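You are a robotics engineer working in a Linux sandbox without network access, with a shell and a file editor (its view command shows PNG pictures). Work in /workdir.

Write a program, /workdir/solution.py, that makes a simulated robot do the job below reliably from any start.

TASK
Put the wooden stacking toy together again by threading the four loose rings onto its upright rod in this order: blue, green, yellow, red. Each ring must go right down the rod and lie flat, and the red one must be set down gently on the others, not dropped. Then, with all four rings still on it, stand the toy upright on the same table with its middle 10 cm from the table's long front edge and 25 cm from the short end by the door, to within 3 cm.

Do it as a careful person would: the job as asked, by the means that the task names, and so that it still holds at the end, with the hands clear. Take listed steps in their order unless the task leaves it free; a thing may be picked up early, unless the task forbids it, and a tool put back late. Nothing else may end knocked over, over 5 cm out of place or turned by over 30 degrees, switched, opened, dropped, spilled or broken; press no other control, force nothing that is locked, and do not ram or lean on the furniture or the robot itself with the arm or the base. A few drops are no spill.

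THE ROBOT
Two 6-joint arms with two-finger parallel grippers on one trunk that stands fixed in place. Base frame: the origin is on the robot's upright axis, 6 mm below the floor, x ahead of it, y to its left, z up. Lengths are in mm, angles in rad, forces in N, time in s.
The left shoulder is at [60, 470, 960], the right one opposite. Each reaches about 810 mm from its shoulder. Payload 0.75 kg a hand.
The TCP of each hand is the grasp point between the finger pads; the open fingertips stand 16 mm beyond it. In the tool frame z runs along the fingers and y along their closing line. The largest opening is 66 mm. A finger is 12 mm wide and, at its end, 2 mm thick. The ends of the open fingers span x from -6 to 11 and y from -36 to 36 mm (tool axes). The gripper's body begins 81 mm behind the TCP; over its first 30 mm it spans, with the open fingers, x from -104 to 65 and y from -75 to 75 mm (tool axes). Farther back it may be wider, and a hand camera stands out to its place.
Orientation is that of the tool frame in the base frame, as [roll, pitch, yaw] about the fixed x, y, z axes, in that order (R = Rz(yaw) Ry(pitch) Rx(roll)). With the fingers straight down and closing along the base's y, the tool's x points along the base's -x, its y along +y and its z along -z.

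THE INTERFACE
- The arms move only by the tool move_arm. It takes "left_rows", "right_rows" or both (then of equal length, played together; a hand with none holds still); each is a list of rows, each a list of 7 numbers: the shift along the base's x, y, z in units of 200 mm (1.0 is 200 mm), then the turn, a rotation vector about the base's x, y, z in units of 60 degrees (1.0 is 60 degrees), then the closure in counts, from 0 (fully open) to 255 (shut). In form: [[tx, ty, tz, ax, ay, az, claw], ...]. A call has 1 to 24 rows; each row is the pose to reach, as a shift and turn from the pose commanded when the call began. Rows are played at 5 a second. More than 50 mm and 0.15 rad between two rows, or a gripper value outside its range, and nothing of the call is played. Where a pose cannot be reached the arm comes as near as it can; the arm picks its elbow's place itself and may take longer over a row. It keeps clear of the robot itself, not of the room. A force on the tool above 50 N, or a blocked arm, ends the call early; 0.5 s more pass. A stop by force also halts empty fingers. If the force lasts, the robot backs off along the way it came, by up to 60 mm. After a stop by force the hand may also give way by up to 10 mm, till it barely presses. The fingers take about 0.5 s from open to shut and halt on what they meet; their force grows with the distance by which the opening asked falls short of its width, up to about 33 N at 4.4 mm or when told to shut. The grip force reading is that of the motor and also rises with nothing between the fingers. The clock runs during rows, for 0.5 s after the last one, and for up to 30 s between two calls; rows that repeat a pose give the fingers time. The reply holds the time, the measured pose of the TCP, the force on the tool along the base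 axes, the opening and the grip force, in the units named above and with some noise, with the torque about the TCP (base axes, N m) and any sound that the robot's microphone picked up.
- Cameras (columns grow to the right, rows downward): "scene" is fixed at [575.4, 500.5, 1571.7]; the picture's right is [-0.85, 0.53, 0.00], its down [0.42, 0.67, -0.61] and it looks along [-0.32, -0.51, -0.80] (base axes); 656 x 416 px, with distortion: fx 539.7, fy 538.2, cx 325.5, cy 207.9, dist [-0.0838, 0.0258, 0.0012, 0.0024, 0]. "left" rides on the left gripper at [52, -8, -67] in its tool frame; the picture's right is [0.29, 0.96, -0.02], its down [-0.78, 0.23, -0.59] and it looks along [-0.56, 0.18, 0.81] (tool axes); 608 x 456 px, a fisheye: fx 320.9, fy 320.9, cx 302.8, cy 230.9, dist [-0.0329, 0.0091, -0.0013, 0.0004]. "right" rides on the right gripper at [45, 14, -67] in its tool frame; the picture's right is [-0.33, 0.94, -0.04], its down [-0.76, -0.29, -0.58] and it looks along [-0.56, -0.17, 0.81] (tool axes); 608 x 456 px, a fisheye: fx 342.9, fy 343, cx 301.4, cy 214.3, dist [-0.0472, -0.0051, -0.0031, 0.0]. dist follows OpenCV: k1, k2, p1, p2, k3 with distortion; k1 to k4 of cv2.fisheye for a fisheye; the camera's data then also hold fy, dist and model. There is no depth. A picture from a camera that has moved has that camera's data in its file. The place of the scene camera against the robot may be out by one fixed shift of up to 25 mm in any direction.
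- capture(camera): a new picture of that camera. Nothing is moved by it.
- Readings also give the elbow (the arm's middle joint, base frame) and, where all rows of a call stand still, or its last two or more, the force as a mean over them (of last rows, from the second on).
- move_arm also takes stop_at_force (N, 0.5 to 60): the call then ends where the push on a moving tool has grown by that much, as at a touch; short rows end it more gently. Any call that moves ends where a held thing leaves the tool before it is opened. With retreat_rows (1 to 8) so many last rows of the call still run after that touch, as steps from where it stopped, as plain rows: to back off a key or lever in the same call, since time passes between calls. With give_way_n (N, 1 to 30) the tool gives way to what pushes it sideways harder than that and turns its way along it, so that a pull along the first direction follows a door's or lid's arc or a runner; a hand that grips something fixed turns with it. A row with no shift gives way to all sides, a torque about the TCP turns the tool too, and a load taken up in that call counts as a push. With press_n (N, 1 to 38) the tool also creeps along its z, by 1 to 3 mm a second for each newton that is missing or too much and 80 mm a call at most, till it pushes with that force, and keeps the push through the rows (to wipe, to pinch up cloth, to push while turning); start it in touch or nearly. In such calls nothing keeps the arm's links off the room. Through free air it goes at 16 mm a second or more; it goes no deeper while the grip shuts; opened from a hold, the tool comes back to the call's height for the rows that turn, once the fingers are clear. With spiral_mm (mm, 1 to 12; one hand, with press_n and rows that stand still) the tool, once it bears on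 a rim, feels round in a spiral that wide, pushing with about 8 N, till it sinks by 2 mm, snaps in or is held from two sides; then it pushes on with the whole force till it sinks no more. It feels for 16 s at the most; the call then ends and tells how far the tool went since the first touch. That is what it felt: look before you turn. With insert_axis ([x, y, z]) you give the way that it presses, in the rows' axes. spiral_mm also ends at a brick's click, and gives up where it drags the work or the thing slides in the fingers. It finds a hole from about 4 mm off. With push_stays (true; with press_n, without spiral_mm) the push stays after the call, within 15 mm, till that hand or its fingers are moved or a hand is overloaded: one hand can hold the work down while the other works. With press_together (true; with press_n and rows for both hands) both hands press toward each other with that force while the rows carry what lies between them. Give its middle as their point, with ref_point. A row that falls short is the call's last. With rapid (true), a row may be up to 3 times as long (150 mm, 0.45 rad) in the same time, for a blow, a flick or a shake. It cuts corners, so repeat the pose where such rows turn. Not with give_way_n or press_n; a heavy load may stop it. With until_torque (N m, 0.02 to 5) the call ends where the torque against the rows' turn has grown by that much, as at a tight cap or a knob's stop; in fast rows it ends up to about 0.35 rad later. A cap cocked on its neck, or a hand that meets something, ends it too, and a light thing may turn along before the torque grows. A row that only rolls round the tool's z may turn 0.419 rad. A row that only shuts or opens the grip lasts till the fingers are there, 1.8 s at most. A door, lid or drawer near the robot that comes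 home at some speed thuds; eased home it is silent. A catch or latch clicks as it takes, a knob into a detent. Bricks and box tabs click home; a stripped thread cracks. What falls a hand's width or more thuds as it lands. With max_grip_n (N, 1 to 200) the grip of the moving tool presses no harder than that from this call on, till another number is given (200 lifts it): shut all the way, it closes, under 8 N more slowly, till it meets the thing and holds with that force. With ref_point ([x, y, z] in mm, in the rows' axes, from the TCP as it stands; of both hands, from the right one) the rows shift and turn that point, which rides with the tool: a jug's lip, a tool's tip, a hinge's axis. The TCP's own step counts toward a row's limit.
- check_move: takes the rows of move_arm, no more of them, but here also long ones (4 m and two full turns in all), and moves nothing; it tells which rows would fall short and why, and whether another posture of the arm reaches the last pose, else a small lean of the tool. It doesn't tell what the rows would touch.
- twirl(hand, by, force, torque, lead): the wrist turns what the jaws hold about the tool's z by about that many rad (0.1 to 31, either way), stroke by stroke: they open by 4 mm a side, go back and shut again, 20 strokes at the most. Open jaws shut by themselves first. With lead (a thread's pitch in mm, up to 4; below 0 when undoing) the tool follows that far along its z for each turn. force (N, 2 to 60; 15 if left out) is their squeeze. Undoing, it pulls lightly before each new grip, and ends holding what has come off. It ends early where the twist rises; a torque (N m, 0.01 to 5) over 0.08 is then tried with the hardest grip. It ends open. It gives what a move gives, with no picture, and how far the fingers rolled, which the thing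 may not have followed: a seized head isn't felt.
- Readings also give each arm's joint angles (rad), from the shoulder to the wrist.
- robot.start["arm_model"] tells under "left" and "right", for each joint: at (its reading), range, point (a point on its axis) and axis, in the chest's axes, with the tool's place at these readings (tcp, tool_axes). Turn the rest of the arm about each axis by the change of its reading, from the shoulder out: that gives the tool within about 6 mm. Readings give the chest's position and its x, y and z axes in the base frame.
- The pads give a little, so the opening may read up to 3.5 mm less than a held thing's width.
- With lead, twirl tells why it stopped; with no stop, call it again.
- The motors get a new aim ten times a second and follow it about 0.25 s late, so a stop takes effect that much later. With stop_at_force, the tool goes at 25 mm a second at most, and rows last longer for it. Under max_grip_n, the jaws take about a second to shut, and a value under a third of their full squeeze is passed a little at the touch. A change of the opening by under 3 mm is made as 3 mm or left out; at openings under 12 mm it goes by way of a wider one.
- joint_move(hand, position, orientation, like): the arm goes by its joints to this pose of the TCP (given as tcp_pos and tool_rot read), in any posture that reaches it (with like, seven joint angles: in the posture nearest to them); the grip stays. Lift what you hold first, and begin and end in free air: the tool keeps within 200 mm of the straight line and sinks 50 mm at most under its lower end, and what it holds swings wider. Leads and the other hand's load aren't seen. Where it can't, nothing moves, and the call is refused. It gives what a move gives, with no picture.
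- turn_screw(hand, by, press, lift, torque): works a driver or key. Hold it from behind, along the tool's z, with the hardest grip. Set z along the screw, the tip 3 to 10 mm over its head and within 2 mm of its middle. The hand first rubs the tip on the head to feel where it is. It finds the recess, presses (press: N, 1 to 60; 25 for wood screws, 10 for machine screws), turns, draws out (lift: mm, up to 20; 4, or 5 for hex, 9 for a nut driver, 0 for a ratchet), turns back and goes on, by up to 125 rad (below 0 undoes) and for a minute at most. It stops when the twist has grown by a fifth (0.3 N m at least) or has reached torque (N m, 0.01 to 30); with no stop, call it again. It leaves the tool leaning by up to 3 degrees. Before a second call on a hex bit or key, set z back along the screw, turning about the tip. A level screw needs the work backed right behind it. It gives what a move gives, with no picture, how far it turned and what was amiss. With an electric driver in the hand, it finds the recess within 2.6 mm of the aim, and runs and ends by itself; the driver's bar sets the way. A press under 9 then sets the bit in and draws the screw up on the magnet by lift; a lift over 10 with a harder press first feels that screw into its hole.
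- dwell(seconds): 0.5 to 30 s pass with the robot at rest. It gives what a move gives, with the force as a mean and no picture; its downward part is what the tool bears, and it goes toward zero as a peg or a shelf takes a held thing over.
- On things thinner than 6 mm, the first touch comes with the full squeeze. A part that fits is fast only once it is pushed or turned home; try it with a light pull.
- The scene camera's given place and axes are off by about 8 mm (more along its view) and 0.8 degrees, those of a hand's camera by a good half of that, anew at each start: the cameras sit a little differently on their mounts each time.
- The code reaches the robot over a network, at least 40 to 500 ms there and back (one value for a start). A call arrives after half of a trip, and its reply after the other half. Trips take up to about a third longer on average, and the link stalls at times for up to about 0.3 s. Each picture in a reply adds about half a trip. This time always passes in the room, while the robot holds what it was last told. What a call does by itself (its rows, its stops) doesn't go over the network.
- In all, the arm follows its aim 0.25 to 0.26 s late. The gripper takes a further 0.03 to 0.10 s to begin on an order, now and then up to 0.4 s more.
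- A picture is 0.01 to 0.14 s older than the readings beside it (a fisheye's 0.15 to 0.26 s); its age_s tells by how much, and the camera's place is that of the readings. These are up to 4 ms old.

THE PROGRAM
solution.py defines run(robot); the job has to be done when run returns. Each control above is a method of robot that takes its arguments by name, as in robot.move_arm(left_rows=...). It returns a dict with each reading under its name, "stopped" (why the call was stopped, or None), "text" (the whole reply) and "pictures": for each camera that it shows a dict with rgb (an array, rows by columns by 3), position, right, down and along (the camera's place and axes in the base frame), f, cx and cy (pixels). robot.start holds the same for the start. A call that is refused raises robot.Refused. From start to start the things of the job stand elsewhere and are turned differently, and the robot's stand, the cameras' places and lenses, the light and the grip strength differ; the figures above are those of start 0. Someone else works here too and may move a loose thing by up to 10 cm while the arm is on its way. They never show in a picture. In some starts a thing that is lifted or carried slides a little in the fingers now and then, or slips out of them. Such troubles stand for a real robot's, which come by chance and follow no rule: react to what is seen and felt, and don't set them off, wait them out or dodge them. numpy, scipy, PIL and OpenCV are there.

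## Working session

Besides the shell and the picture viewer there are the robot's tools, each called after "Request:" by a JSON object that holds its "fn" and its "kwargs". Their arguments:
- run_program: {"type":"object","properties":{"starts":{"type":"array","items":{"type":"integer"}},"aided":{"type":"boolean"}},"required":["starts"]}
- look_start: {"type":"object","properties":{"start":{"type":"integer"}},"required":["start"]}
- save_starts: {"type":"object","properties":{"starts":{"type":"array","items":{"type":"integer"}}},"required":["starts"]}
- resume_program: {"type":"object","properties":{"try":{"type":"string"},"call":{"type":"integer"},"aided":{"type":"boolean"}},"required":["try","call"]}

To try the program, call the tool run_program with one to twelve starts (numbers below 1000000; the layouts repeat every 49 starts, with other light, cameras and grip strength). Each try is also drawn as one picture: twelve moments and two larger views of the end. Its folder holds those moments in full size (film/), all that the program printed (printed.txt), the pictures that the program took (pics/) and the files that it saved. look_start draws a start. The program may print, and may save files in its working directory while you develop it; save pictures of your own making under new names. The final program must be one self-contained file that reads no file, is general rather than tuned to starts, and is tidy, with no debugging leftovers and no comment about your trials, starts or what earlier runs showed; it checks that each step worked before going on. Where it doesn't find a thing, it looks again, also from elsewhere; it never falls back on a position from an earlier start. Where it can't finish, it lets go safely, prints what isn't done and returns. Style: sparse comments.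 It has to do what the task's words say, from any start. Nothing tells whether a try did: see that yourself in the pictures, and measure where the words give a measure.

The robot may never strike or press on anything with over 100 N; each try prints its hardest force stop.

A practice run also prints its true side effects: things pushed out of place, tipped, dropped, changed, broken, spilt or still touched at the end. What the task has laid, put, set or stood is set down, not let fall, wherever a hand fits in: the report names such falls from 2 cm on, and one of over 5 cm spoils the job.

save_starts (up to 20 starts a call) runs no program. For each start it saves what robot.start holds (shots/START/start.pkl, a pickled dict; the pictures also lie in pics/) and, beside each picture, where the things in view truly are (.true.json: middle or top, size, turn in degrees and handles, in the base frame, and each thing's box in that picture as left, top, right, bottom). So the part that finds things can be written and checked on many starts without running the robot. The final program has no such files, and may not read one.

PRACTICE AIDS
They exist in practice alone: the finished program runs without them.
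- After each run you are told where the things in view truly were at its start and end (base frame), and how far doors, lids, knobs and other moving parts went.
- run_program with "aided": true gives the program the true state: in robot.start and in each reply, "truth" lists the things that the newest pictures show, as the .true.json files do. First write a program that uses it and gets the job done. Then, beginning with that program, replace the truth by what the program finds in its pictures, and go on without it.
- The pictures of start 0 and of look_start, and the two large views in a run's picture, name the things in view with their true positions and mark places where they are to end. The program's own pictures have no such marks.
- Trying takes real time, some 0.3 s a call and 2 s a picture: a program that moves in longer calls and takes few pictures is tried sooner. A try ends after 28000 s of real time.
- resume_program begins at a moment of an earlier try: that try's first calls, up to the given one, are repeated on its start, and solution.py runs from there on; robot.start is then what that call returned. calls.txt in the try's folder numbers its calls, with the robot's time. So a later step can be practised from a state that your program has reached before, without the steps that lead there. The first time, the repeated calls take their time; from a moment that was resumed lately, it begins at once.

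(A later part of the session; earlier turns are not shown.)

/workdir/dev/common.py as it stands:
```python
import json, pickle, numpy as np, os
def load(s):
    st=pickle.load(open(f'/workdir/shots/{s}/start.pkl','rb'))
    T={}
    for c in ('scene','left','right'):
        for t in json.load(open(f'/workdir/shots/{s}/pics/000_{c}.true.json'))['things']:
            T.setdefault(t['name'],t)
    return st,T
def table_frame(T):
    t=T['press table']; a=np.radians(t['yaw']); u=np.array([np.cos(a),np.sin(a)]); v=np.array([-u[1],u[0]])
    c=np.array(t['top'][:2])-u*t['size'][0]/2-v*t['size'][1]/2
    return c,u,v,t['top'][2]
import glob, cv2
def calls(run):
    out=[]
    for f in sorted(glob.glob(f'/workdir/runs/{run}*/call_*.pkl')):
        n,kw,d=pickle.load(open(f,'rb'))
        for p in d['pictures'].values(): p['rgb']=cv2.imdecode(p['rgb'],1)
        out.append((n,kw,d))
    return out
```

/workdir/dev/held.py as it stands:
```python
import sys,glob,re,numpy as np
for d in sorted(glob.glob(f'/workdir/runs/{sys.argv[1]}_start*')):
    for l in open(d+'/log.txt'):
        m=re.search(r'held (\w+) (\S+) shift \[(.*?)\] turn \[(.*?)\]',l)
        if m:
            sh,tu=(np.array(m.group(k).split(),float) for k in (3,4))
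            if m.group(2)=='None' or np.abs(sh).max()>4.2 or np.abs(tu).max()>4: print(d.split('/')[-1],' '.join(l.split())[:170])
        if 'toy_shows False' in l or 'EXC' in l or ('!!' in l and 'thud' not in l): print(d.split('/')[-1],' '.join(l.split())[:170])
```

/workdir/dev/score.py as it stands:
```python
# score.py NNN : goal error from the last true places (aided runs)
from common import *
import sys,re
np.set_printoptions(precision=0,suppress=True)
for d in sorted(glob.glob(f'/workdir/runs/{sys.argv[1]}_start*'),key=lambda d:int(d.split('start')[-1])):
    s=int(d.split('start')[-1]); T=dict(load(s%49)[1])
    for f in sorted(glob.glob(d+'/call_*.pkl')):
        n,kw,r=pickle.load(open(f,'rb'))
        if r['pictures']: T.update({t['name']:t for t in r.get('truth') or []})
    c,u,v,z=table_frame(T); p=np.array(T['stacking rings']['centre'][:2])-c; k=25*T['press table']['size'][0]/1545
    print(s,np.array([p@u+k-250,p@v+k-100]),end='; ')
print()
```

Request:
{"fn": "run_program", "kwargs": {"starts": [4,14,15,16,17,18,19,20,21,22,23,24], "aided": true}}

```text
start 4: the program ran to its end; ended at 316 s after 185 calls; force stops 0; side effects: none; picture: runs/014_start4/film.png
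truly, at the start (base frame, mm): blue ring middle [422.0, 90.0, 751.0], turned 135.0 degrees; stacking rings middle [349.0, 191.0, 807.0], turned 146.0 degrees; green ring middle [492.0, 13.0, 751.0], turned 135.0 degrees; yellow ring middle [589.0, -84.0, 751.0], turned 50.0 degrees; red ring middle [520.0, 128.0, 751.0], turned 47.0 degrees; press table top [1061.0, -128.0, 741.0], turned -45.0 degrees; heat press platen middle [738.0, 315.0, 1009.0], turned to 49.9 degrees (shut 0.0, open 50.0); heat press middle [740.0, 283.0, 819.0], turned -45.0 degrees
truly, at the end (base frame, mm): blue ring middle [499.0, 68.0, 764.0], turned 130.0 degrees; stacking rings middle [500.0, 69.0, 807.0], turned 139.0 degrees; green ring middle [502.0, 68.0, 785.0], turned 131.0 degrees; yellow ring middle [502.0, 69.0, 806.0], turned 56.0 degrees; red ring middle [502.0, 67.0, 827.0], turned 19.0 degrees; press table top [1061.0, -128.0, 741.0], turned -45.0 degrees
truly, parts that move: heat press platen turns from 0 (shut) to 50 (open) degrees: 49.9 at the start, 49.9 to 49.9 on the way, 49.9 at the end; heat press power switch turns from 0 (shut) to 48 (open) degrees: -0 at the start, -0 to -0 on the way, -0 at the end; mug press left jaw slides from 0 (shut) to 8 (open) mm: 0 at the start, 0 to 0 on the way, 0 at the end
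Trying again: the fingers did not get down around the yellow ring.
Done: all four rings are on the toy, and it stands at its place.

start 14: the program ran to its end; ended at 263 s after 139 calls; force stops 0; side effects: none; picture: runs/014_start14/film.png
truly, at the start (base frame, mm): blue ring middle [335.0, 124.0, 764.0], turned 136.0 degrees; stacking rings middle [264.0, 228.0, 822.0], turned 151.0 degrees; green ring middle [410.0, 45.0, 764.0], turned 136.0 degrees; yellow ring middle [530.0, 11.0, 764.0], turned 50.0 degrees; red ring middle [462.0, 167.0, 764.0], turned -71.0 degrees; press table top [1016.0, -89.0, 753.0], turned -44.0 degrees; heat press platen middle [664.0, 369.0, 1031.0], turned to 49.9 degrees (shut 0.0, open 50.0); heat press middle [667.0, 336.0, 835.0], turned -44.0 degrees; heat press power switch middle [649.0, 110.0, 835.0], turned to -0.0 degrees (shut 0.0, open 48.0)
truly, at the end (base frame, mm): blue ring middle [405.0, 109.0, 778.0], turned 142.0 degrees; stacking rings middle [405.0, 111.0, 822.0], turned 153.0 degrees; green ring middle [405.0, 113.0, 799.0], turned 142.0 degrees; yellow ring middle [404.0, 110.0, 821.0], turned 57.0 degrees; red ring middle [404.0, 109.0, 843.0], turned -140.0 degrees; press table top [1016.0, -89.0, 753.0], turned -44.0 degrees; heat press platen middle [664.0, 369.0, 1031.0], turned to 49.9 degrees (shut 0.0, open 50.0)
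truly, parts that move: heat press platen turns from 0 (shut) to 50 (open) degrees: 49.9 at the start, 49.9 to 49.9 on the way, 49.9 at the end; heat press power switch turns from 0 (shut) to 48 (open) degrees: -0 at the start, -0 to -0 on the way, -0 at the end
Done: all four rings are on the toy, and it stands at its place.

start 15: the program ran to its end; ended at 353 s after 169 calls; force stops 0; side effects: none; picture: runs/014_start15/film.png
truly, at the start (base frame, mm): blue ring middle [403.0, 56.0, 761.0], turned 142.0 degrees; stacking rings middle [301.0, 133.0, 818.0], turned -47.0 degrees; green ring middle [483.0, -13.0, 761.0], turned 142.0 degrees; yellow ring middle [582.0, -70.0, 761.0], turned 111.0 degrees; red ring middle [528.0, 108.0, 761.0], turned 115.0 degrees; press table top [1078.0, -85.0, 751.0], turned -38.0 degrees
truly, at the end (base frame, mm): blue ring middle [481.0, 45.0, 774.0], turned 128.0 degrees; stacking rings middle [480.0, 45.0, 818.0], turned -38.0 degrees; green ring middle [478.0, 45.0, 796.0], turned 143.0 degrees; yellow ring middle [479.0, 45.0, 817.0], turned 134.0 degrees; red ring middle [478.0, 44.0, 839.0], turned 106.0 degrees; press table top [1078.0, -85.0, 751.0], turned -38.0 degrees
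truly, parts that move: heat press platen turns from 0 (shut) to 50 (open) degrees: 49.9 at the start, 49.9 to 49.9 on the way, 49.9 at the end; heat press power switch turns from 0 (shut) to 48 (open) degrees: -0 at the start, -0 to -0 on the way, -0 at the end
Done: all four rings are on the toy, and it stands at its place.

start 16: the program ran to its end; ended at 299 s after 172 calls; force stops 0; side effects: none; picture: runs/014_start16/film.png
truly, at the start (base frame, mm): blue ring middle [361.0, 98.0, 752.0], turned 129.0 degrees; stacking rings middle [301.0, 204.0, 807.0], turned 143.0 degrees; green ring middle [424.0, 14.0, 752.0], turned 129.0 degrees; yellow ring middle [524.0, -73.0, 752.0], turned -31.0 degrees; red ring middle [460.0, 128.0, 752.0], turned 121.0 degrees; press table top [982.0, -185.0, 741.0], turned -51.0 degrees; heat press platen middle [704.0, 292.0, 1009.0], turned to 49.9 degrees (shut 0.0, open 50.0); heat press power switch middle [658.0, 47.0, 820.0], turned to -0.0 degrees (shut 0.0, open 48.0)
truly, at the end (base frame, mm): blue ring middle [436.0, 69.0, 765.0], turned 131.0 degrees; stacking rings middle [435.0, 70.0, 807.0], turned 141.0 degrees; green ring middle [435.0, 69.0, 786.0], turned 131.0 degrees; yellow ring middle [437.0, 70.0, 807.0], turned -17.0 degrees; red ring middle [435.0, 69.0, 828.0], turned 113.0 degrees; press table top [982.0, -185.0, 741.0], turned -51.0 degrees
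truly, parts that move: heat press platen turns from 0 (shut) to 50 (open) degrees: 49.9 at the start, 49.9 to 49.9 on the way, 49.9 at the end; heat press power switch turns from 0 (shut) to 48 (open) degrees: -0 at the start, -0 to -0 on the way, -0 at the end; mug press left jaw slides from 0 (shut) to 8 (open) mm: 0 at the start, 0 to 0 on the way, 0 at the end
Done: all four rings are on the toy, and it stands at its place.

start 17: the program ran to its end; ended at 344 s after 180 calls; force stops 0; side effects: none; picture: runs/014_start17/film.png
truly, at the start (base frame, mm): blue ring middle [387.0, 79.0, 757.0], turned 136.0 degrees; stacking rings middle [320.0, 181.0, 813.0], turned 133.0 degrees; green ring middle [459.0, 4.0, 757.0], turned 136.0 degrees; yellow ring middle [537.0, -83.0, 757.0], turned 64.0 degrees; red ring middle [492.0, 135.0, 757.0], turned -58.0 degrees; press table top [1035.0, -128.0, 746.0], turned -44.0 degrees; heat press platen middle [697.0, 311.0, 1015.0], turned to 49.9 degrees (shut 0.0, open 50.0)
truly, at the end (base frame, mm): blue ring middle [462.0, 63.0, 770.0], turned 137.0 degrees; stacking rings middle [464.0, 64.0, 813.0], turned 135.0 degrees; green ring middle [465.0, 64.0, 791.0], turned 140.0 degrees; yellow ring middle [466.0, 62.0, 812.0], turned 82.0 degrees; red ring middle [466.0, 65.0, 833.0], turned -66.0 degrees; press table top [1035.0, -128.0, 746.0], turned -44.0 degrees
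truly, parts that move: heat press platen turns from 0 (shut) to 50 (open) degrees: 49.9 at the start, 49.9 to 49.9 on the way, 49.9 at the end; heat press power switch turns from 0 (shut) to 48 (open) degrees: -0 at the start, -0 to -0 on the way, -0 at the end; dial turns from 0 (shut) to 355 (open) degrees: 0 at the start, 0 to 0 on the way, 0 at the end
Trying again: the fingers did not get down around the yellow ring.
Done: all four rings are on the toy, and it stands at its place.

start 18: the program ran to its end; ended at 162 s after 104 calls; force stops 0; side effects: none; picture: runs/014_start18/film.png
truly, at the start (base frame, mm): blue ring middle [426.0, 89.0, 732.0], turned 133.0 degrees; stacking rings middle [359.0, 190.0, 787.0], turned 131.0 degrees; green ring middle [495.0, 9.0, 732.0], turned 133.0 degrees; yellow ring middle [575.0, -80.0, 732.0], turned 163.0 degrees; red ring middle [548.0, 103.0, 732.0], turned -123.0 degrees; press table top [1070.0, -157.0, 721.0], turned -47.0 degrees
truly, at the end (base frame, mm): blue ring middle [362.0, 193.0, 744.0], turned 138.0 degrees; stacking rings middle [362.0, 194.0, 787.0], turned 130.0 degrees; green ring middle [362.0, 192.0, 765.0], turned 133.0 degrees; yellow ring middle [575.0, -80.0, 732.0], turned 163.0 degrees; red ring middle [548.0, 103.0, 732.0], turned -123.0 degrees
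truly, parts that move: heat press platen turns from 0 (shut) to 50 (open) degrees: 49.9 at the start, 49.9 to 49.9 on the way, 49.9 at the end; heat press power switch turns from 0 (shut) to 48 (open) degrees: -0 at the start, -0 to -0 on the way, -0 at the end; dial turns from 0 (shut) to 355 (open) degrees: 0 at the start, 0 to 0 on the way, 0 at the end
Trying again: a move was refused (row 4 steps farther than a row can; nothing moved).
Trying again: a move was refused (row 4 steps farther than a row can; nothing moved).
Trying again: a move was refused (row 4 steps farther than a row can; nothing moved).
Trying again: a move was refused (row 4 steps farther than a row can; nothing moved).
Trying again: a move was refused (row 4 steps farther than a row can; nothing moved).
Stopped: too many tries with the yellow ring. Not done: thread the yellow ring, thread the red ring, stand the toy at its place.

start 19: the program ran to its end; ended at 319 s after 171 calls; force stops 0; side effects: none; picture: runs/014_start19/film.png
truly, at the start (base frame, mm): blue ring middle [393.0, 117.0, 785.0], turned 141.0 degrees; stacking rings middle [308.0, 213.0, 842.0], turned -124.0 degrees; green ring middle [474.0, 45.0, 785.0], turned 141.0 degrees; yellow ring middle [578.0, -15.0, 785.0], turned -55.0 degrees; red ring middle [505.0, 175.0, 785.0], turned 156.0 degrees; press table top [1078.0, -45.0, 774.0], turned -39.0 degrees
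truly, at the end (base frame, mm): blue ring middle [467.0, 108.0, 798.0], turned 148.0 degrees; stacking rings middle [465.0, 107.0, 842.0], turned -120.0 degrees; green ring middle [464.0, 106.0, 820.0], turned 144.0 degrees; yellow ring middle [465.0, 107.0, 842.0], turned -44.0 degrees; red ring middle [465.0, 106.0, 864.0], turned 88.0 degrees; press table top [1078.0, -45.0, 774.0], turned -39.0 degrees; heat press platen middle [697.0, 381.0, 1052.0], turned to 49.9 degrees (shut 0.0, open 50.0)
truly, parts that move: heat press platen turns from 0 (shut) to 50 (open) degrees: 49.9 at the start, 49.9 to 49.9 on the way, 49.9 at the end; heat press power switch turns from 0 (shut) to 48 (open) degrees: -0 at the start, -0 to -0 on the way, -0 at the end
Done: all four rings are on the toy, and it stands at its place.

start 20: the program ran to its end; ended at 247 s after 142 calls; force stops 0; side effects: none; picture: runs/014_start20/film.png
truly, at the start (base frame, mm): blue ring middle [405.0, 175.0, 752.0], turned 141.0 degrees; stacking rings middle [325.0, 267.0, 808.0], turned 123.0 degrees; green ring middle [483.0, 104.0, 752.0], turned 141.0 degrees; yellow ring middle [575.0, 18.0, 752.0], turned -168.0 degrees; red ring middle [506.0, 241.0, 752.0], turned -97.0 degrees; heat press platen middle [699.0, 427.0, 1009.0], turned to 49.9 degrees (shut 0.0, open 50.0)
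truly, at the end (base frame, mm): blue ring middle [481.0, 166.0, 765.0], turned 144.0 degrees; stacking rings middle [482.0, 165.0, 808.0], turned 123.0 degrees; green ring middle [484.0, 166.0, 786.0], turned 145.0 degrees; yellow ring middle [484.0, 166.0, 807.0], turned -145.0 degrees; red ring middle [482.0, 164.0, 828.0], turned -107.0 degrees
truly, parts that move: heat press platen turns from 0 (shut) to 50 (open) degrees: 49.9 at the start, 49.9 to 49.9 on the way, 49.9 at the end; heat press power switch turns from 0 (shut) to 48 (open) degrees: -0 at the start, -0 to -0 on the way, -0 at the end; dial turns from 0 (shut) to 355 (open) degrees: 0 at the start, 0 to 0 on the way, 0 at the end
Done: all four rings are on the toy, and it stands at its place.

start 21: the program ran to its end; ended at 267 s after 140 calls; force stops 0; side effects: none; picture: runs/014_start21/film.png
truly, at the start (base frame, mm): blue ring middle [391.0, 172.0, 739.0], turned 140.0 degrees; stacking rings middle [315.0, 262.0, 794.0], turned 150.0 degrees; green ring middle [466.0, 102.0, 739.0], turned 140.0 degrees; yellow ring middle [566.0, 22.0, 739.0], turned -6.0 degrees; red ring middle [502.0, 233.0, 739.0], turned 138.0 degrees; press table top [1039.0, 7.0, 728.0], turned -40.0 degrees; heat press platen middle [684.0, 419.0, 995.0], turned to 49.9 degrees (shut 0.0, open 50.0)
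truly, at the end (base frame, mm): blue ring middle [476.0, 161.0, 751.0], turned 144.0 degrees; stacking rings middle [475.0, 161.0, 794.0], turned 153.0 degrees; green ring middle [476.0, 159.0, 772.0], turned 142.0 degrees; yellow ring middle [476.0, 160.0, 793.0], turned -3.0 degrees; red ring middle [476.0, 159.0, 814.0], turned 129.0 degrees; heat press platen middle [684.0, 419.0, 995.0], turned to 49.9 degrees (shut 0.0, open 50.0)
truly, parts that move: heat press platen turns from 0 (shut) to 50 (open) degrees: 49.9 at the start, 49.9 to 49.9 on the way, 49.9 at the end; heat press power switch turns from 0 (shut) to 48 (open) degrees: -0 at the start, -0 to -0 on the way, -0 at the end
Done: all four rings are on the toy, and it stands at its place.

start 22: the program ran to its end; ended at 301 s after 172 calls; force stops 0; side effects: none; picture: runs/014_start22/film.png
truly, at the start (base frame, mm): blue ring middle [361.0, 128.0, 746.0], turned 142.0 degrees; stacking rings middle [281.0, 223.0, 802.0], turned 132.0 degrees; green ring middle [441.0, 58.0, 746.0], turned 142.0 degrees; yellow ring middle [542.0, -21.0, 746.0], turned -140.0 degrees; red ring middle [484.0, 172.0, 746.0], turned 67.0 degrees; press table top [1033.0, -18.0, 735.0], turned -38.0 degrees; heat press platen middle [655.0, 391.0, 1004.0], turned to 49.9 degrees (shut 0.0, open 50.0)
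truly, at the end (base frame, mm): blue ring middle [438.0, 118.0, 759.0], turned 137.0 degrees; stacking rings middle [439.0, 119.0, 802.0], turned 136.0 degrees; green ring middle [440.0, 118.0, 780.0], turned 141.0 degrees; yellow ring middle [440.0, 117.0, 801.0], turned -125.0 degrees; red ring middle [439.0, 117.0, 822.0], turned 59.0 degrees; press table top [1033.0, -18.0, 735.0], turned -38.0 degrees; heat press platen middle [655.0, 391.0, 1004.0], turned to 49.9 degrees (shut 0.0, open 50.0)
truly, parts that move: heat press platen turns from 0 (shut) to 50 (open) degrees: 49.9 at the start, 49.9 to 49.9 on the way, 49.9 at the end; heat press power switch turns from 0 (shut) to 48 (open) degrees: -0 at the start, -0 to -0 on the way, -0 at the end; dial turns from 0 (shut) to 355 (open) degrees: 0 at the start, 0 to 0 on the way, 0 at the end
Done: all four rings are on the toy, and it stands at its place.

start 23: the program ran to its end; ended at 350 s after 186 calls; force stops 0; side effects: none; picture: runs/014_start23/film.png
truly, at the start (base frame, mm): blue ring middle [381.0, 93.0, 730.0], turned 136.0 degrees; stacking rings middle [296.0, 183.0, 786.0], turned 60.0 degrees; green ring middle [453.0, 18.0, 730.0], turned 136.0 degrees; yellow ring middle [552.0, -66.0, 730.0], turned -38.0 degrees; red ring middle [493.0, 139.0, 730.0], turned -115.0 degrees; press table top [1024.0, -119.0, 720.0], turned -44.0 degrees; heat press platen middle [692.0, 320.0, 987.0], turned to 49.9 degrees (shut 0.0, open 50.0); heat press middle [694.0, 288.0, 798.0], turned -44.0 degrees; heat press power switch middle [675.0, 71.0, 798.0], turned to -0.0 degrees (shut 0.0, open 48.0); taped coaster middle [658.0, -132.0, 722.0], turned 131.0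 degrees
truly, at the end (base frame, mm): blue ring middle [459.0, 75.0, 743.0], turned 139.0 degrees; stacking rings middle [459.0, 76.0, 786.0], turned 64.0 degrees; green ring middle [459.0, 74.0, 764.0], turned 129.0 degrees; yellow ring middle [460.0, 74.0, 785.0], turned -20.0 degrees; red ring middle [459.0, 74.0, 806.0], turned -120.0 degrees; press table top [1024.0, -119.0, 720.0], turned -44.0 degrees
truly, parts that move: heat press platen turns from 0 (shut) to 50 (open) degrees: 49.9 at the start, 49.9 to 49.9 on the way, 49.9 at the end; heat press power switch turns from 0 (shut) to 48 (open) degrees: -0 at the start, -0 to -0 on the way, -0 at the end; mug press left jaw slides from 0 (shut) to 8 (open) mm: 0 at the start, 0 to 0 on the way, 0 at the end
Trying again: the green ring has moved.
Done: all four rings are on the toy, and it stands at its place.

start 24: the program ran to its end; ended at 406 s after 200 calls; force stops 0; side effects: none; picture: runs/014_start24/film.png
truly, at the start (base frame, mm): blue ring middle [431.0, 31.0, 780.0], turned 137.0 degrees; stacking rings middle [348.0, 130.0, 838.0], turned 154.0 degrees; green ring middle [506.0, -47.0, 780.0], turned 137.0 degrees; yellow ring middle [627.0, -92.0, 780.0], turned -93.0 degrees; red ring middle [567.0, 58.0, 780.0], turned 84.0 degrees; press table top [1103.0, -181.0, 769.0], turned -43.0 degrees
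truly, at the end (base frame, mm): blue ring middle [501.0, 17.0, 793.0], turned 139.0 degrees; stacking rings middle [502.0, 17.0, 838.0], turned 158.0 degrees; green ring middle [503.0, 17.0, 815.0], turned 145.0 degrees; yellow ring middle [502.0, 20.0, 837.0], turned -94.0 degrees; red ring middle [502.0, 16.0, 859.0], turned 77.0 degrees; press table top [1103.0, -181.0, 769.0], turned -43.0 degrees
truly, parts that move: heat press platen turns from 0 (shut) to 50 (open) degrees: 49.9 at the start, 49.9 to 49.9 on the way, 49.9 at the end; heat press power switch turns from 0 (shut) to 48 (open) degrees: -0 at the start, -0 to -0 on the way, -0 at the end; mug press left jaw slides from 0 (shut) to 9 (open) mm: 0 at the start, 0 to 0 on the way, 0 at the end
Trying again: a move was refused (row 3 steps farther than a row can; nothing moved).
Done: all four rings are on the toy, and it stands at its place.
```

```bash
cd /workdir/dev && ls && wc -l p*.py && python3 score.py 014 && python3 held.py 014; ls ../runs | tail -20
```

```text
a1.py
a10.py
a11.py
a2.py
a3.py
a4.py
a5.py
a6.py
a7.py
a8.py
a9.py
build.sh
common.py
e1.py
e2.py
e3.py
e4.py
ed.py
exp1.py
exp2.py
exp3.py
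exp4.py
exp_base.py
held.py
jl.py
kin.py
lib.py
m_left0.png
m_left1.png
m_left2.png
m_left3.png
m_right0.png
m_right1.png
m_right2.png
m_right3.png
m_scene0.png
m_scene1.png
m_scene2.png
m_scene3.png
mont.py
o1.txt
o2.txt
p1_base.py
p2_arm.py
p3_view.py
p4_world.py
p5_job.py
poses.pkl
prog.py
rec.py
replay.py
score.py
show.py
t1.py
t10.py
t11.py
t2.py
t3.py
t4.py
t5.py
t6.py
t7.py
t8.py
t9.py
t_scene.py
trace.py
track.py
vis0.py
z.png
z1.png
    99 p1_base.py
   188 p2_arm.py
   224 p3_view.py
   245 p4_world.py
   496 p5_job.py
  1252 prog.py
  2504 total
4 [ 8. -6.]; 14 [11. -8.]; 15 [ 6. -0.]; 16 [ 8. -7.]; 17 [ 9. -8.]; 18 [-177.  -23.]; 19 [ 7. -4.]; 20 [ 5. -0.]; 21 [7. 2.]; 22 [6. 0.]; 23 [ 8. -4.]; 24 [ 6. -2.]; 
014_start17 [107 201] EXC Trouble('the fingers did not get down around the yellow ring')
014_start18 [ 83 132] EXC Trouble('a move was refused (row 4 steps farther than a row can; nothing moved)')
014_start18 [ 86 138] EXC Trouble('a move was refused (row 4 steps farther than a row can; nothing moved)')
014_start18 [ 89 144] EXC Trouble('a move was refused (row 4 steps farther than a row can; nothing moved)')
014_start18 [ 92 149] EXC Trouble('a move was refused (row 4 steps farther than a row can; nothing moved)')
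014_start18 [ 95 154] EXC Trouble('a move was refused (row 4 steps farther than a row can; nothing moved)')
014_start23 [ 50 92] EXC Trouble('the green ring has moved')
014_start23 [ 67 123] held green 0.69/0.95 shift [-1.6 -0.3 3.6] turn [-0.7 -7.3 0.2] tip 12.4 w 33.4 err [-5.5 0.2 2.3] tilt 7 7.0 to rod [63. 51. 19.5]
014_start23 [ 70 128] held green 0.69/0.95 shift [-1.8 -0.4 4. ] turn [-0.1 -7.8 0. ] tip 12.5 w 33.4 err [-6. -0. 1.2] tilt 1 0.7 to rod [ 0. -1. 7.5]
014_start23 [ 73 132] held green 0.69/0.84 shift [-1.8 -0.1 3.8] turn [-1.7 -7.6 0.4] tip 13.0 w 33.4 err [-6.3 0.1 1.3] tilt 0 1.7 to rod [ 1. 0. -10.5]
014_start23 [151 278] held red 0.86/0.78 shift [4.6 0.1 1.3] turn [-0. -0.2 0. ] tip 5.7 w 52.8 err [-3.9 1.7 2. ] tilt 1 0.1 to rod [62. 52. 19.5]
014_start23 [154 283] held red 0.86/0.78 shift [ 4.6 -0. 1.1] turn [ 0.5 -0.3 -0.1] tip 5.6 w 52.8 err [-4.2 1.2 1.7] tilt 1 0.6 to rod [0. 1. 9.5]
014_start23 [157 288] held red 0.86/0.77 shift [4.7 0.1 1. ] turn [ 0. 0. -0.] tip 5.5 w 52.8 err [-4.4 1.1 2.2] tilt 1 0.4 to rod [ -1. -1. -13.5]
014_start23 [159 292] held red 0.66/0.86 shift [5.1 1.1 1.8] turn [-2. 1.9 0.4] tip 6.3 w 52.8 err [-3.8 1.7 0.9] tilt 0 2.7 to rod [ 1. 0. -49.5]
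014_start24 [123 254] EXC Trouble('a move was refused (row 3 steps farther than a row can; nothing moved)')
014_start4 [ 92 152] held yellow 0.64/1.00 shift [-1.8 0.3 0.8] turn [-0.8 -5.2 0.4] tip 8.1 w 29.1 err [-1.7 -0.6 -2. ] tilt 5 4.8 to rod [ 150. -140. -96.5]
014_start4 [111 187] EXC Trouble('the fingers did not get down around the yellow ring')
011_start4
011_start5
011_start6
011_start7
011_start8
011_start9
012_start12
013_start8
014_start14
014_start15
014_start16
014_start17
014_start18
014_start19
014_start20
014_start21
014_start22
014_start23
014_start24
014_start4
```

```bash
cd /workdir/dev && cat p1_base.py p2_arm.py
```

```text
"""Thread the four rings onto the stacking toy, then stand the toy at its place on the table."""
import copy
import itertools
import time

import cv2
import numpy as np
from scipy.spatial.transform import Rotation

ORDER = ("blue", "green", "yellow", "red")
GOAL = np.array([250.0, 100.0])  # from the short end, from the front edge
UP = np.array([0.0, 0.0, 1.0])

# Proportions of the toy in mm; its actual size is measured.
RADIUS = {"blue": 51.7, "green": 45.3, "yellow": 39.5, "red": 27.5, "toy": 55.2}
THICK, RIM, HOLE, HOLE_RIM = 21.0, 8.2, 13.1, 2.5
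BASE_LOW, BASE_TOP, BASE_RIM = 7.0, 12.5, 2.5
ROD, ROD_TOP, ROD_RIM = 9.4, 131.3, 5.0
WEIGHT = {"blue": 0.1, "green": 0.08, "yellow": 0.06, "red": 0.03, "toy": 0.45}  # kg, roughly

TIP = np.array([3.0, 0.0, 16.8])  # middle of the fingertips in the tool frame
JOINTS = [0, 1, 3, 4, 5, 6]
OPEN = 66.0
REACH = 592.0  # of the wrist, from the shoulder
DECK_FRONT, DECK_TOP = 195.0, 835.0  # the robot's own deck


class Trouble(Exception):
    """A step did not work out."""


class Unseen(Trouble):
    """A thing is not where it was thought to be."""


class Lost(Exception):
    """The job cannot be finished."""


def title(name):
    return name if name == "toy" else f"{name} ring"


def unit(v):
    return v / (np.linalg.norm(v, axis=-1, keepdims=True) + 1e-12)


def turn(rotvec):
    return cv2.Rodrigues(np.asarray(rotvec, float))[0]


def rotvec_of(R):
    return Rotation.from_matrix(R).as_rotvec()


def heading(angle):
    return np.stack([np.cos(angle), np.sin(angle), np.zeros_like(angle, float)], -1)


def bearing(v):
    return np.arctan2(v[1], v[0])


def apart(a, b):
    return np.linalg.norm((np.asarray(a) - b)[..., :2], axis=-1)


def at_height(p, z):
    return np.array([p[0], p[1], z])


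def around(n):
    return heading(np.linspace(0, 2 * np.pi, n, endpoint=False))


def disc(centre, radius, step):
    t = np.arange(-(radius // step), radius // step + 1) * step
    grid = np.stack(np.meshgrid(t, t, [0.0]), -1).reshape(-1, 3)
    return centre + grid[apart(grid, 0) <= radius]


def levelled(R, up):
    """R after the least turn that makes its own direction up point upward."""
    axis = np.cross(R @ up, UP)
    return turn(unit(axis) * angle_between(R @ up, UP)) @ R


def angle_between(a, b):
    return np.arctan2(np.linalg.norm(np.cross(a, b)), a @ b)


def pointing(azimuth, tilt):
    """Tool axes with the fingers down, swung by tilt toward the azimuth, closing across it."""
    d = heading(azimuth)
    z = d * np.sin(tilt) - UP * np.cos(tilt)
    x = -d * np.cos(tilt) - UP * np.sin(tilt)
    return np.column_stack([x, np.cross(z, x), z])


class Arm:
    """One arm. Poses are true ones: the readings plus the joint offsets found by the cameras."""

    def __init__(self, robot, side):
        self.robot, self.side = robot, side
        model = robot.start["arm_model"][side]
        chest = np.round(robot.start["chest position"])
        self.zero = np.array(model["at"])[JOINTS]
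        self.limits = np.array(model["range"])[JOINTS]
        self.points = np.array(model["point"])[JOINTS] + chest
        self.axes = unit(np.array(model["axis"])[JOINTS])
        self.tcp = np.array(model["tcp"]) + chest
        self.tool = Rotation.from_matrix(np.array(model["tool_axes"]).T).as_matrix()
        self.shoulder = self.points[1]
        self.hand_length = np.linalg.norm(self.tcp - self.points[4])
        self.calibrated = False
        self.errors = np.zeros(9)  # joint offsets, then the camera's turn about the fingertips
        self.offsets = self.errors[:6]
        self.sense = np.zeros(6)
        self.trim = np.zeros((2, 6))
        self.grip = None
        self.claw = 0.0
        self.synced = False
        self.read(robot.start)
        self.command = p, R = self.pose
        camera = View(robot.start["pictures"][side])
        self.told_mount = self.camera_at, self.camera_axes = (camera.p - p) @ R, R.T @ camera.R

    def read(self, reply):
        R = Rotation.from_euler("xyz", reply[f"{self.side}_tool_rot"]).as_matrix()
        self.q = self.ik(reply[f"{self.side}_tcp_pos"], R, np.array(reply[f"{self.side}_joint angles"])[JOINTS])
        self.width = reply[f"{self.side}_gripper_width"]

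    @property
    def pose(self):
        return self.fk(self.q + self.offsets)[:2]

    def fk(self, q):
        R, t, points, axes = np.eye(3), np.zeros(3), [], []
        for point, axis, angle in zip(self.points, self.axes, q - self.zero):
            points.append(R @ point + t)
            axes.append(R @ axis)
            R = R @ turn(axis * angle)
            t = points[-1] - R @ point
        return R @ self.tcp + t, R @ self.tool, np.array(points), np.array(axes)

    def ik(self, p, R, q):
        q = np.array(q, float)
        for _ in range(60):
            at, axes_now, points, axes = self.fk(q)
            error = np.r_[p - at, 200 * rotvec_of(R @ axes_now.T)]
            if np.abs(error).max() < 0.01:
                break
            J = np.vstack([np.cross(axes, at - points).T, 200 * axes.T])
            step = np.linalg.solve(J.T @ J + 4 * np.eye(6), J.T @ error)
            q += step * min(1.0, 0.25 / np.abs(step).max())
            q[2] = max(q[2], 0.1)
        return q

    def lag(self, q):
        """How far each joint rests from its command: sag under gravity, and friction."""
        p, R, points, axes = self.fk(q)
        load = WEIGHT[self.grip.name] if self.grip else 0.0
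        masses = [(points[2], 0.8, 1), (points[4], 0.5, 2), (p - 100 * R[:, 2], 0.8, 4), (p, load, 4)]
        torque = sum(-9.81e-3 * kg * np.cross(axes, at - points)[:, 2] * (np.arange(6) <= last)
                     for at, kg, last in masses)
        sag = torque * [0, 3.1, 1.8, 5.8, 6.5, 0]
        friction = np.array([3.2, 2.5 * abs(torque[1]), 7.5, 3.3, 4.8, 3.9])
        return (sag - self.sense * friction) / 1000 + self.trim[(self.sense > 0) * 1, np.arange(6)]

    def within_reach(self, p, R):
        """p, drawn in toward the shoulder if the arm is too short for it."""
        wrist = p - self.hand_length * R[:, 2] - self.shoulder
        excess = apart(wrist, 0) - np.sqrt(max(REACH ** 2 - wrist[2] ** 2, 0))
        return p - heading(bearing(wrist)) * max(excess, 0)

    def reaches(self, p, R):
        if apart(self.within_reach(p, R), p) > 0.1:
            return False
        q = self.ik(p, R, self.zero)
        margin = 0.035 + np.abs(self.offsets)
        inside = (q > self.limits[:, 0] + margin) & (q < self.limits[:, 1] - margin)
        return inside.all() and q[4] > 0.3 and np.linalg.norm(self.fk(q)[0] - p) < 1

    def command_for(self, q):
        return self.fk(q - self.offsets - self.lag(q))[:2]

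    def sync(self):
        """Give the arm a known command where it stands, since rows count from the last command."""
        p, R = self.command_for(self.q + self.offsets)
        try:
            reply = self.robot.joint_move(hand=self.side, position=p.tolist(), like=np.insert(self.q, 2, 0).tolist(),
                                          orientation=Rotation.from_matrix(R).as_euler("xyz").tolist())
        except self.robot.Refused:
            return
        self.read(reply)
        self.command, self.synced = (p, R), not reply["stopped"]

    def play(self, poses):
        for i in range(0, len(poses), 24):
            (p0, R0), part = self.command, poses[i:i + 24]
            rows = [np.r_[(p - p0) / 200, rotvec_of(R @ R0.T) * 3 / np.pi, self.claw].tolist() for p, R in part]
            try:
                reply = self.robot.move_arm(**{f"{self.side}_rows": rows})
            except self.robot.Refused as refusal:
                self.synced = False
                raise Trouble(f"a move was refused ({refusal})")
            self.read(reply)
            self.command = part[-1]
            if reply["stopped"] or "out of reach" in reply["text"]:
                self.command, self.synced = self.fk(self.q)[:2], False
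                raise Trouble(f"the {self.side} arm stopped short ({reply['stopped'] or 'out of reach'})")

    def go(self, p, R, step=35.0, free=True):
        """Move in a straight line, by step mm a row. Moves through free air also teach the joints' lag."""
        if not self.synced:
            self.sync()
        start, axes = self.pose
        swing = rotvec_of(R @ axes.T)
        n = int(max(np.linalg.norm(p - start) / step, np.linalg.norm(swing) / 0.11)) + 1
        path, commands = [self.q + self.offsets], []
        for k in range(1, n + 1):
            path.append(self.ik(start + (p - start) * k / n, turn(swing * k / n) @ axes, path[-1]))
            change = path[-1] - path[-2]
            self.sense = np.where(np.abs(change) > 7e-4, np.sign(change), self.sense)
            commands += [self.command_for(q) for q in path[len(commands):]]
        self.play(commands + commands[-1:])
        if free:
            error = self.q + self.offsets - path[-1]
            telling = (np.abs(self.q + self.offsets - path[0]) > 0.002) | (error * self.sense < 0)
            self.trim[(self.sense > 0) * 1, np.arange(6)] += 0.35 * np.clip(error, -0.006, 0.006) * telling
            np.clip(self.trim, -0.02, 0.02, out=self.trim)

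    def settle(self, p, R, step=5.0):
        for _ in range(3):
            self.go(p, R, step)
            if np.linalg.norm((self.pose[0] - p) * [1, 1, 0.5]) < 1.6:
                break

    def open_to(self, width):
        self.claw = np.clip(255 * (1 - width / OPEN), 0, 255)
        self.play([self.command] * 3)

    def mount(self):
        R = turn(self.errors[6:])
        return TIP + R @ (self.camera_at - TIP), R @ self.camera_axes

    def hull(self, width):
        """Points on the fingers, the gripper's body and the camera, in the tool frame."""
        fingers = [finger_corners(back, width + 22 * (back > 45), side) for back in range(0, 81, 10) for side in (-1, 1)]
        body = list(itertools.product(np.linspace(-104, 65, 9), np.linspace(-75, 75, 8), (-81, -115)))
        camera = np.array(list(itertools.product((-23, 0, 23), (-23, 0, 23), (-26, 2))))
        return np.vstack([*fingers, body, self.camera_at + camera @ self.camera_axes.T])

    def capture(self):
        time.sleep(0.5)
        view = View(self.robot.capture(camera=self.side)["pictures"][self.side])
        R = view.R @ self.told_mount[1].T
        view.arm, view.width = self, self.width
        view.q = self.q = self.ik(view.p - R @ self.told_mount[0], R, self.q)
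        self.place(view)
        return view

    def place(self, view):
        """Set a picture's pose; gives its derivative by the arm's errors."""
        p, R, points, axes = self.fk(view.q + self.offsets)
        at, camera = self.mount()
        view.tool = p, R
        view.p, view.R = p + R @ at, R @ camera
        points, axes = np.vstack([points, [p + R @ TIP] * 3]), np.vstack([axes, R.T])
        return np.vstack([np.cross(axes, view.p - points).T, axes.T])

    def find_fingers(self, views):
        """Correct the camera's place on the hand by where it sees the fingers."""
        still = copy.copy(views[0])
        still.rgb = np.mean([view.rgb for view in views], 0)
        still.p, still.R = self.mount()
        points, normals = finger_outline(still.width, still.p)
        across = np.arange(-12, 12.1, 1.0)
        shifts = np.stack(np.meshgrid(across, across, 2 * across), -1).reshape(-1, 3) @ still.R.T
        score = still.contrast("finger", shifts[:, None] + points, normals, 1.0).mean(1)
        fingers = still.fit(lambda eye: finger_outline(still.width, eye), shifts[score.argmax()], np.eye(3), 1.0,
                            [5, 5, 5, 1e-4, 1e-4, 1e-4], "finger", first=1.5)
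        self.calibrated = fingers.matched > 0.7
        if self.calibrated:
            self.camera_at = self.camera_at - fingers.foot
```

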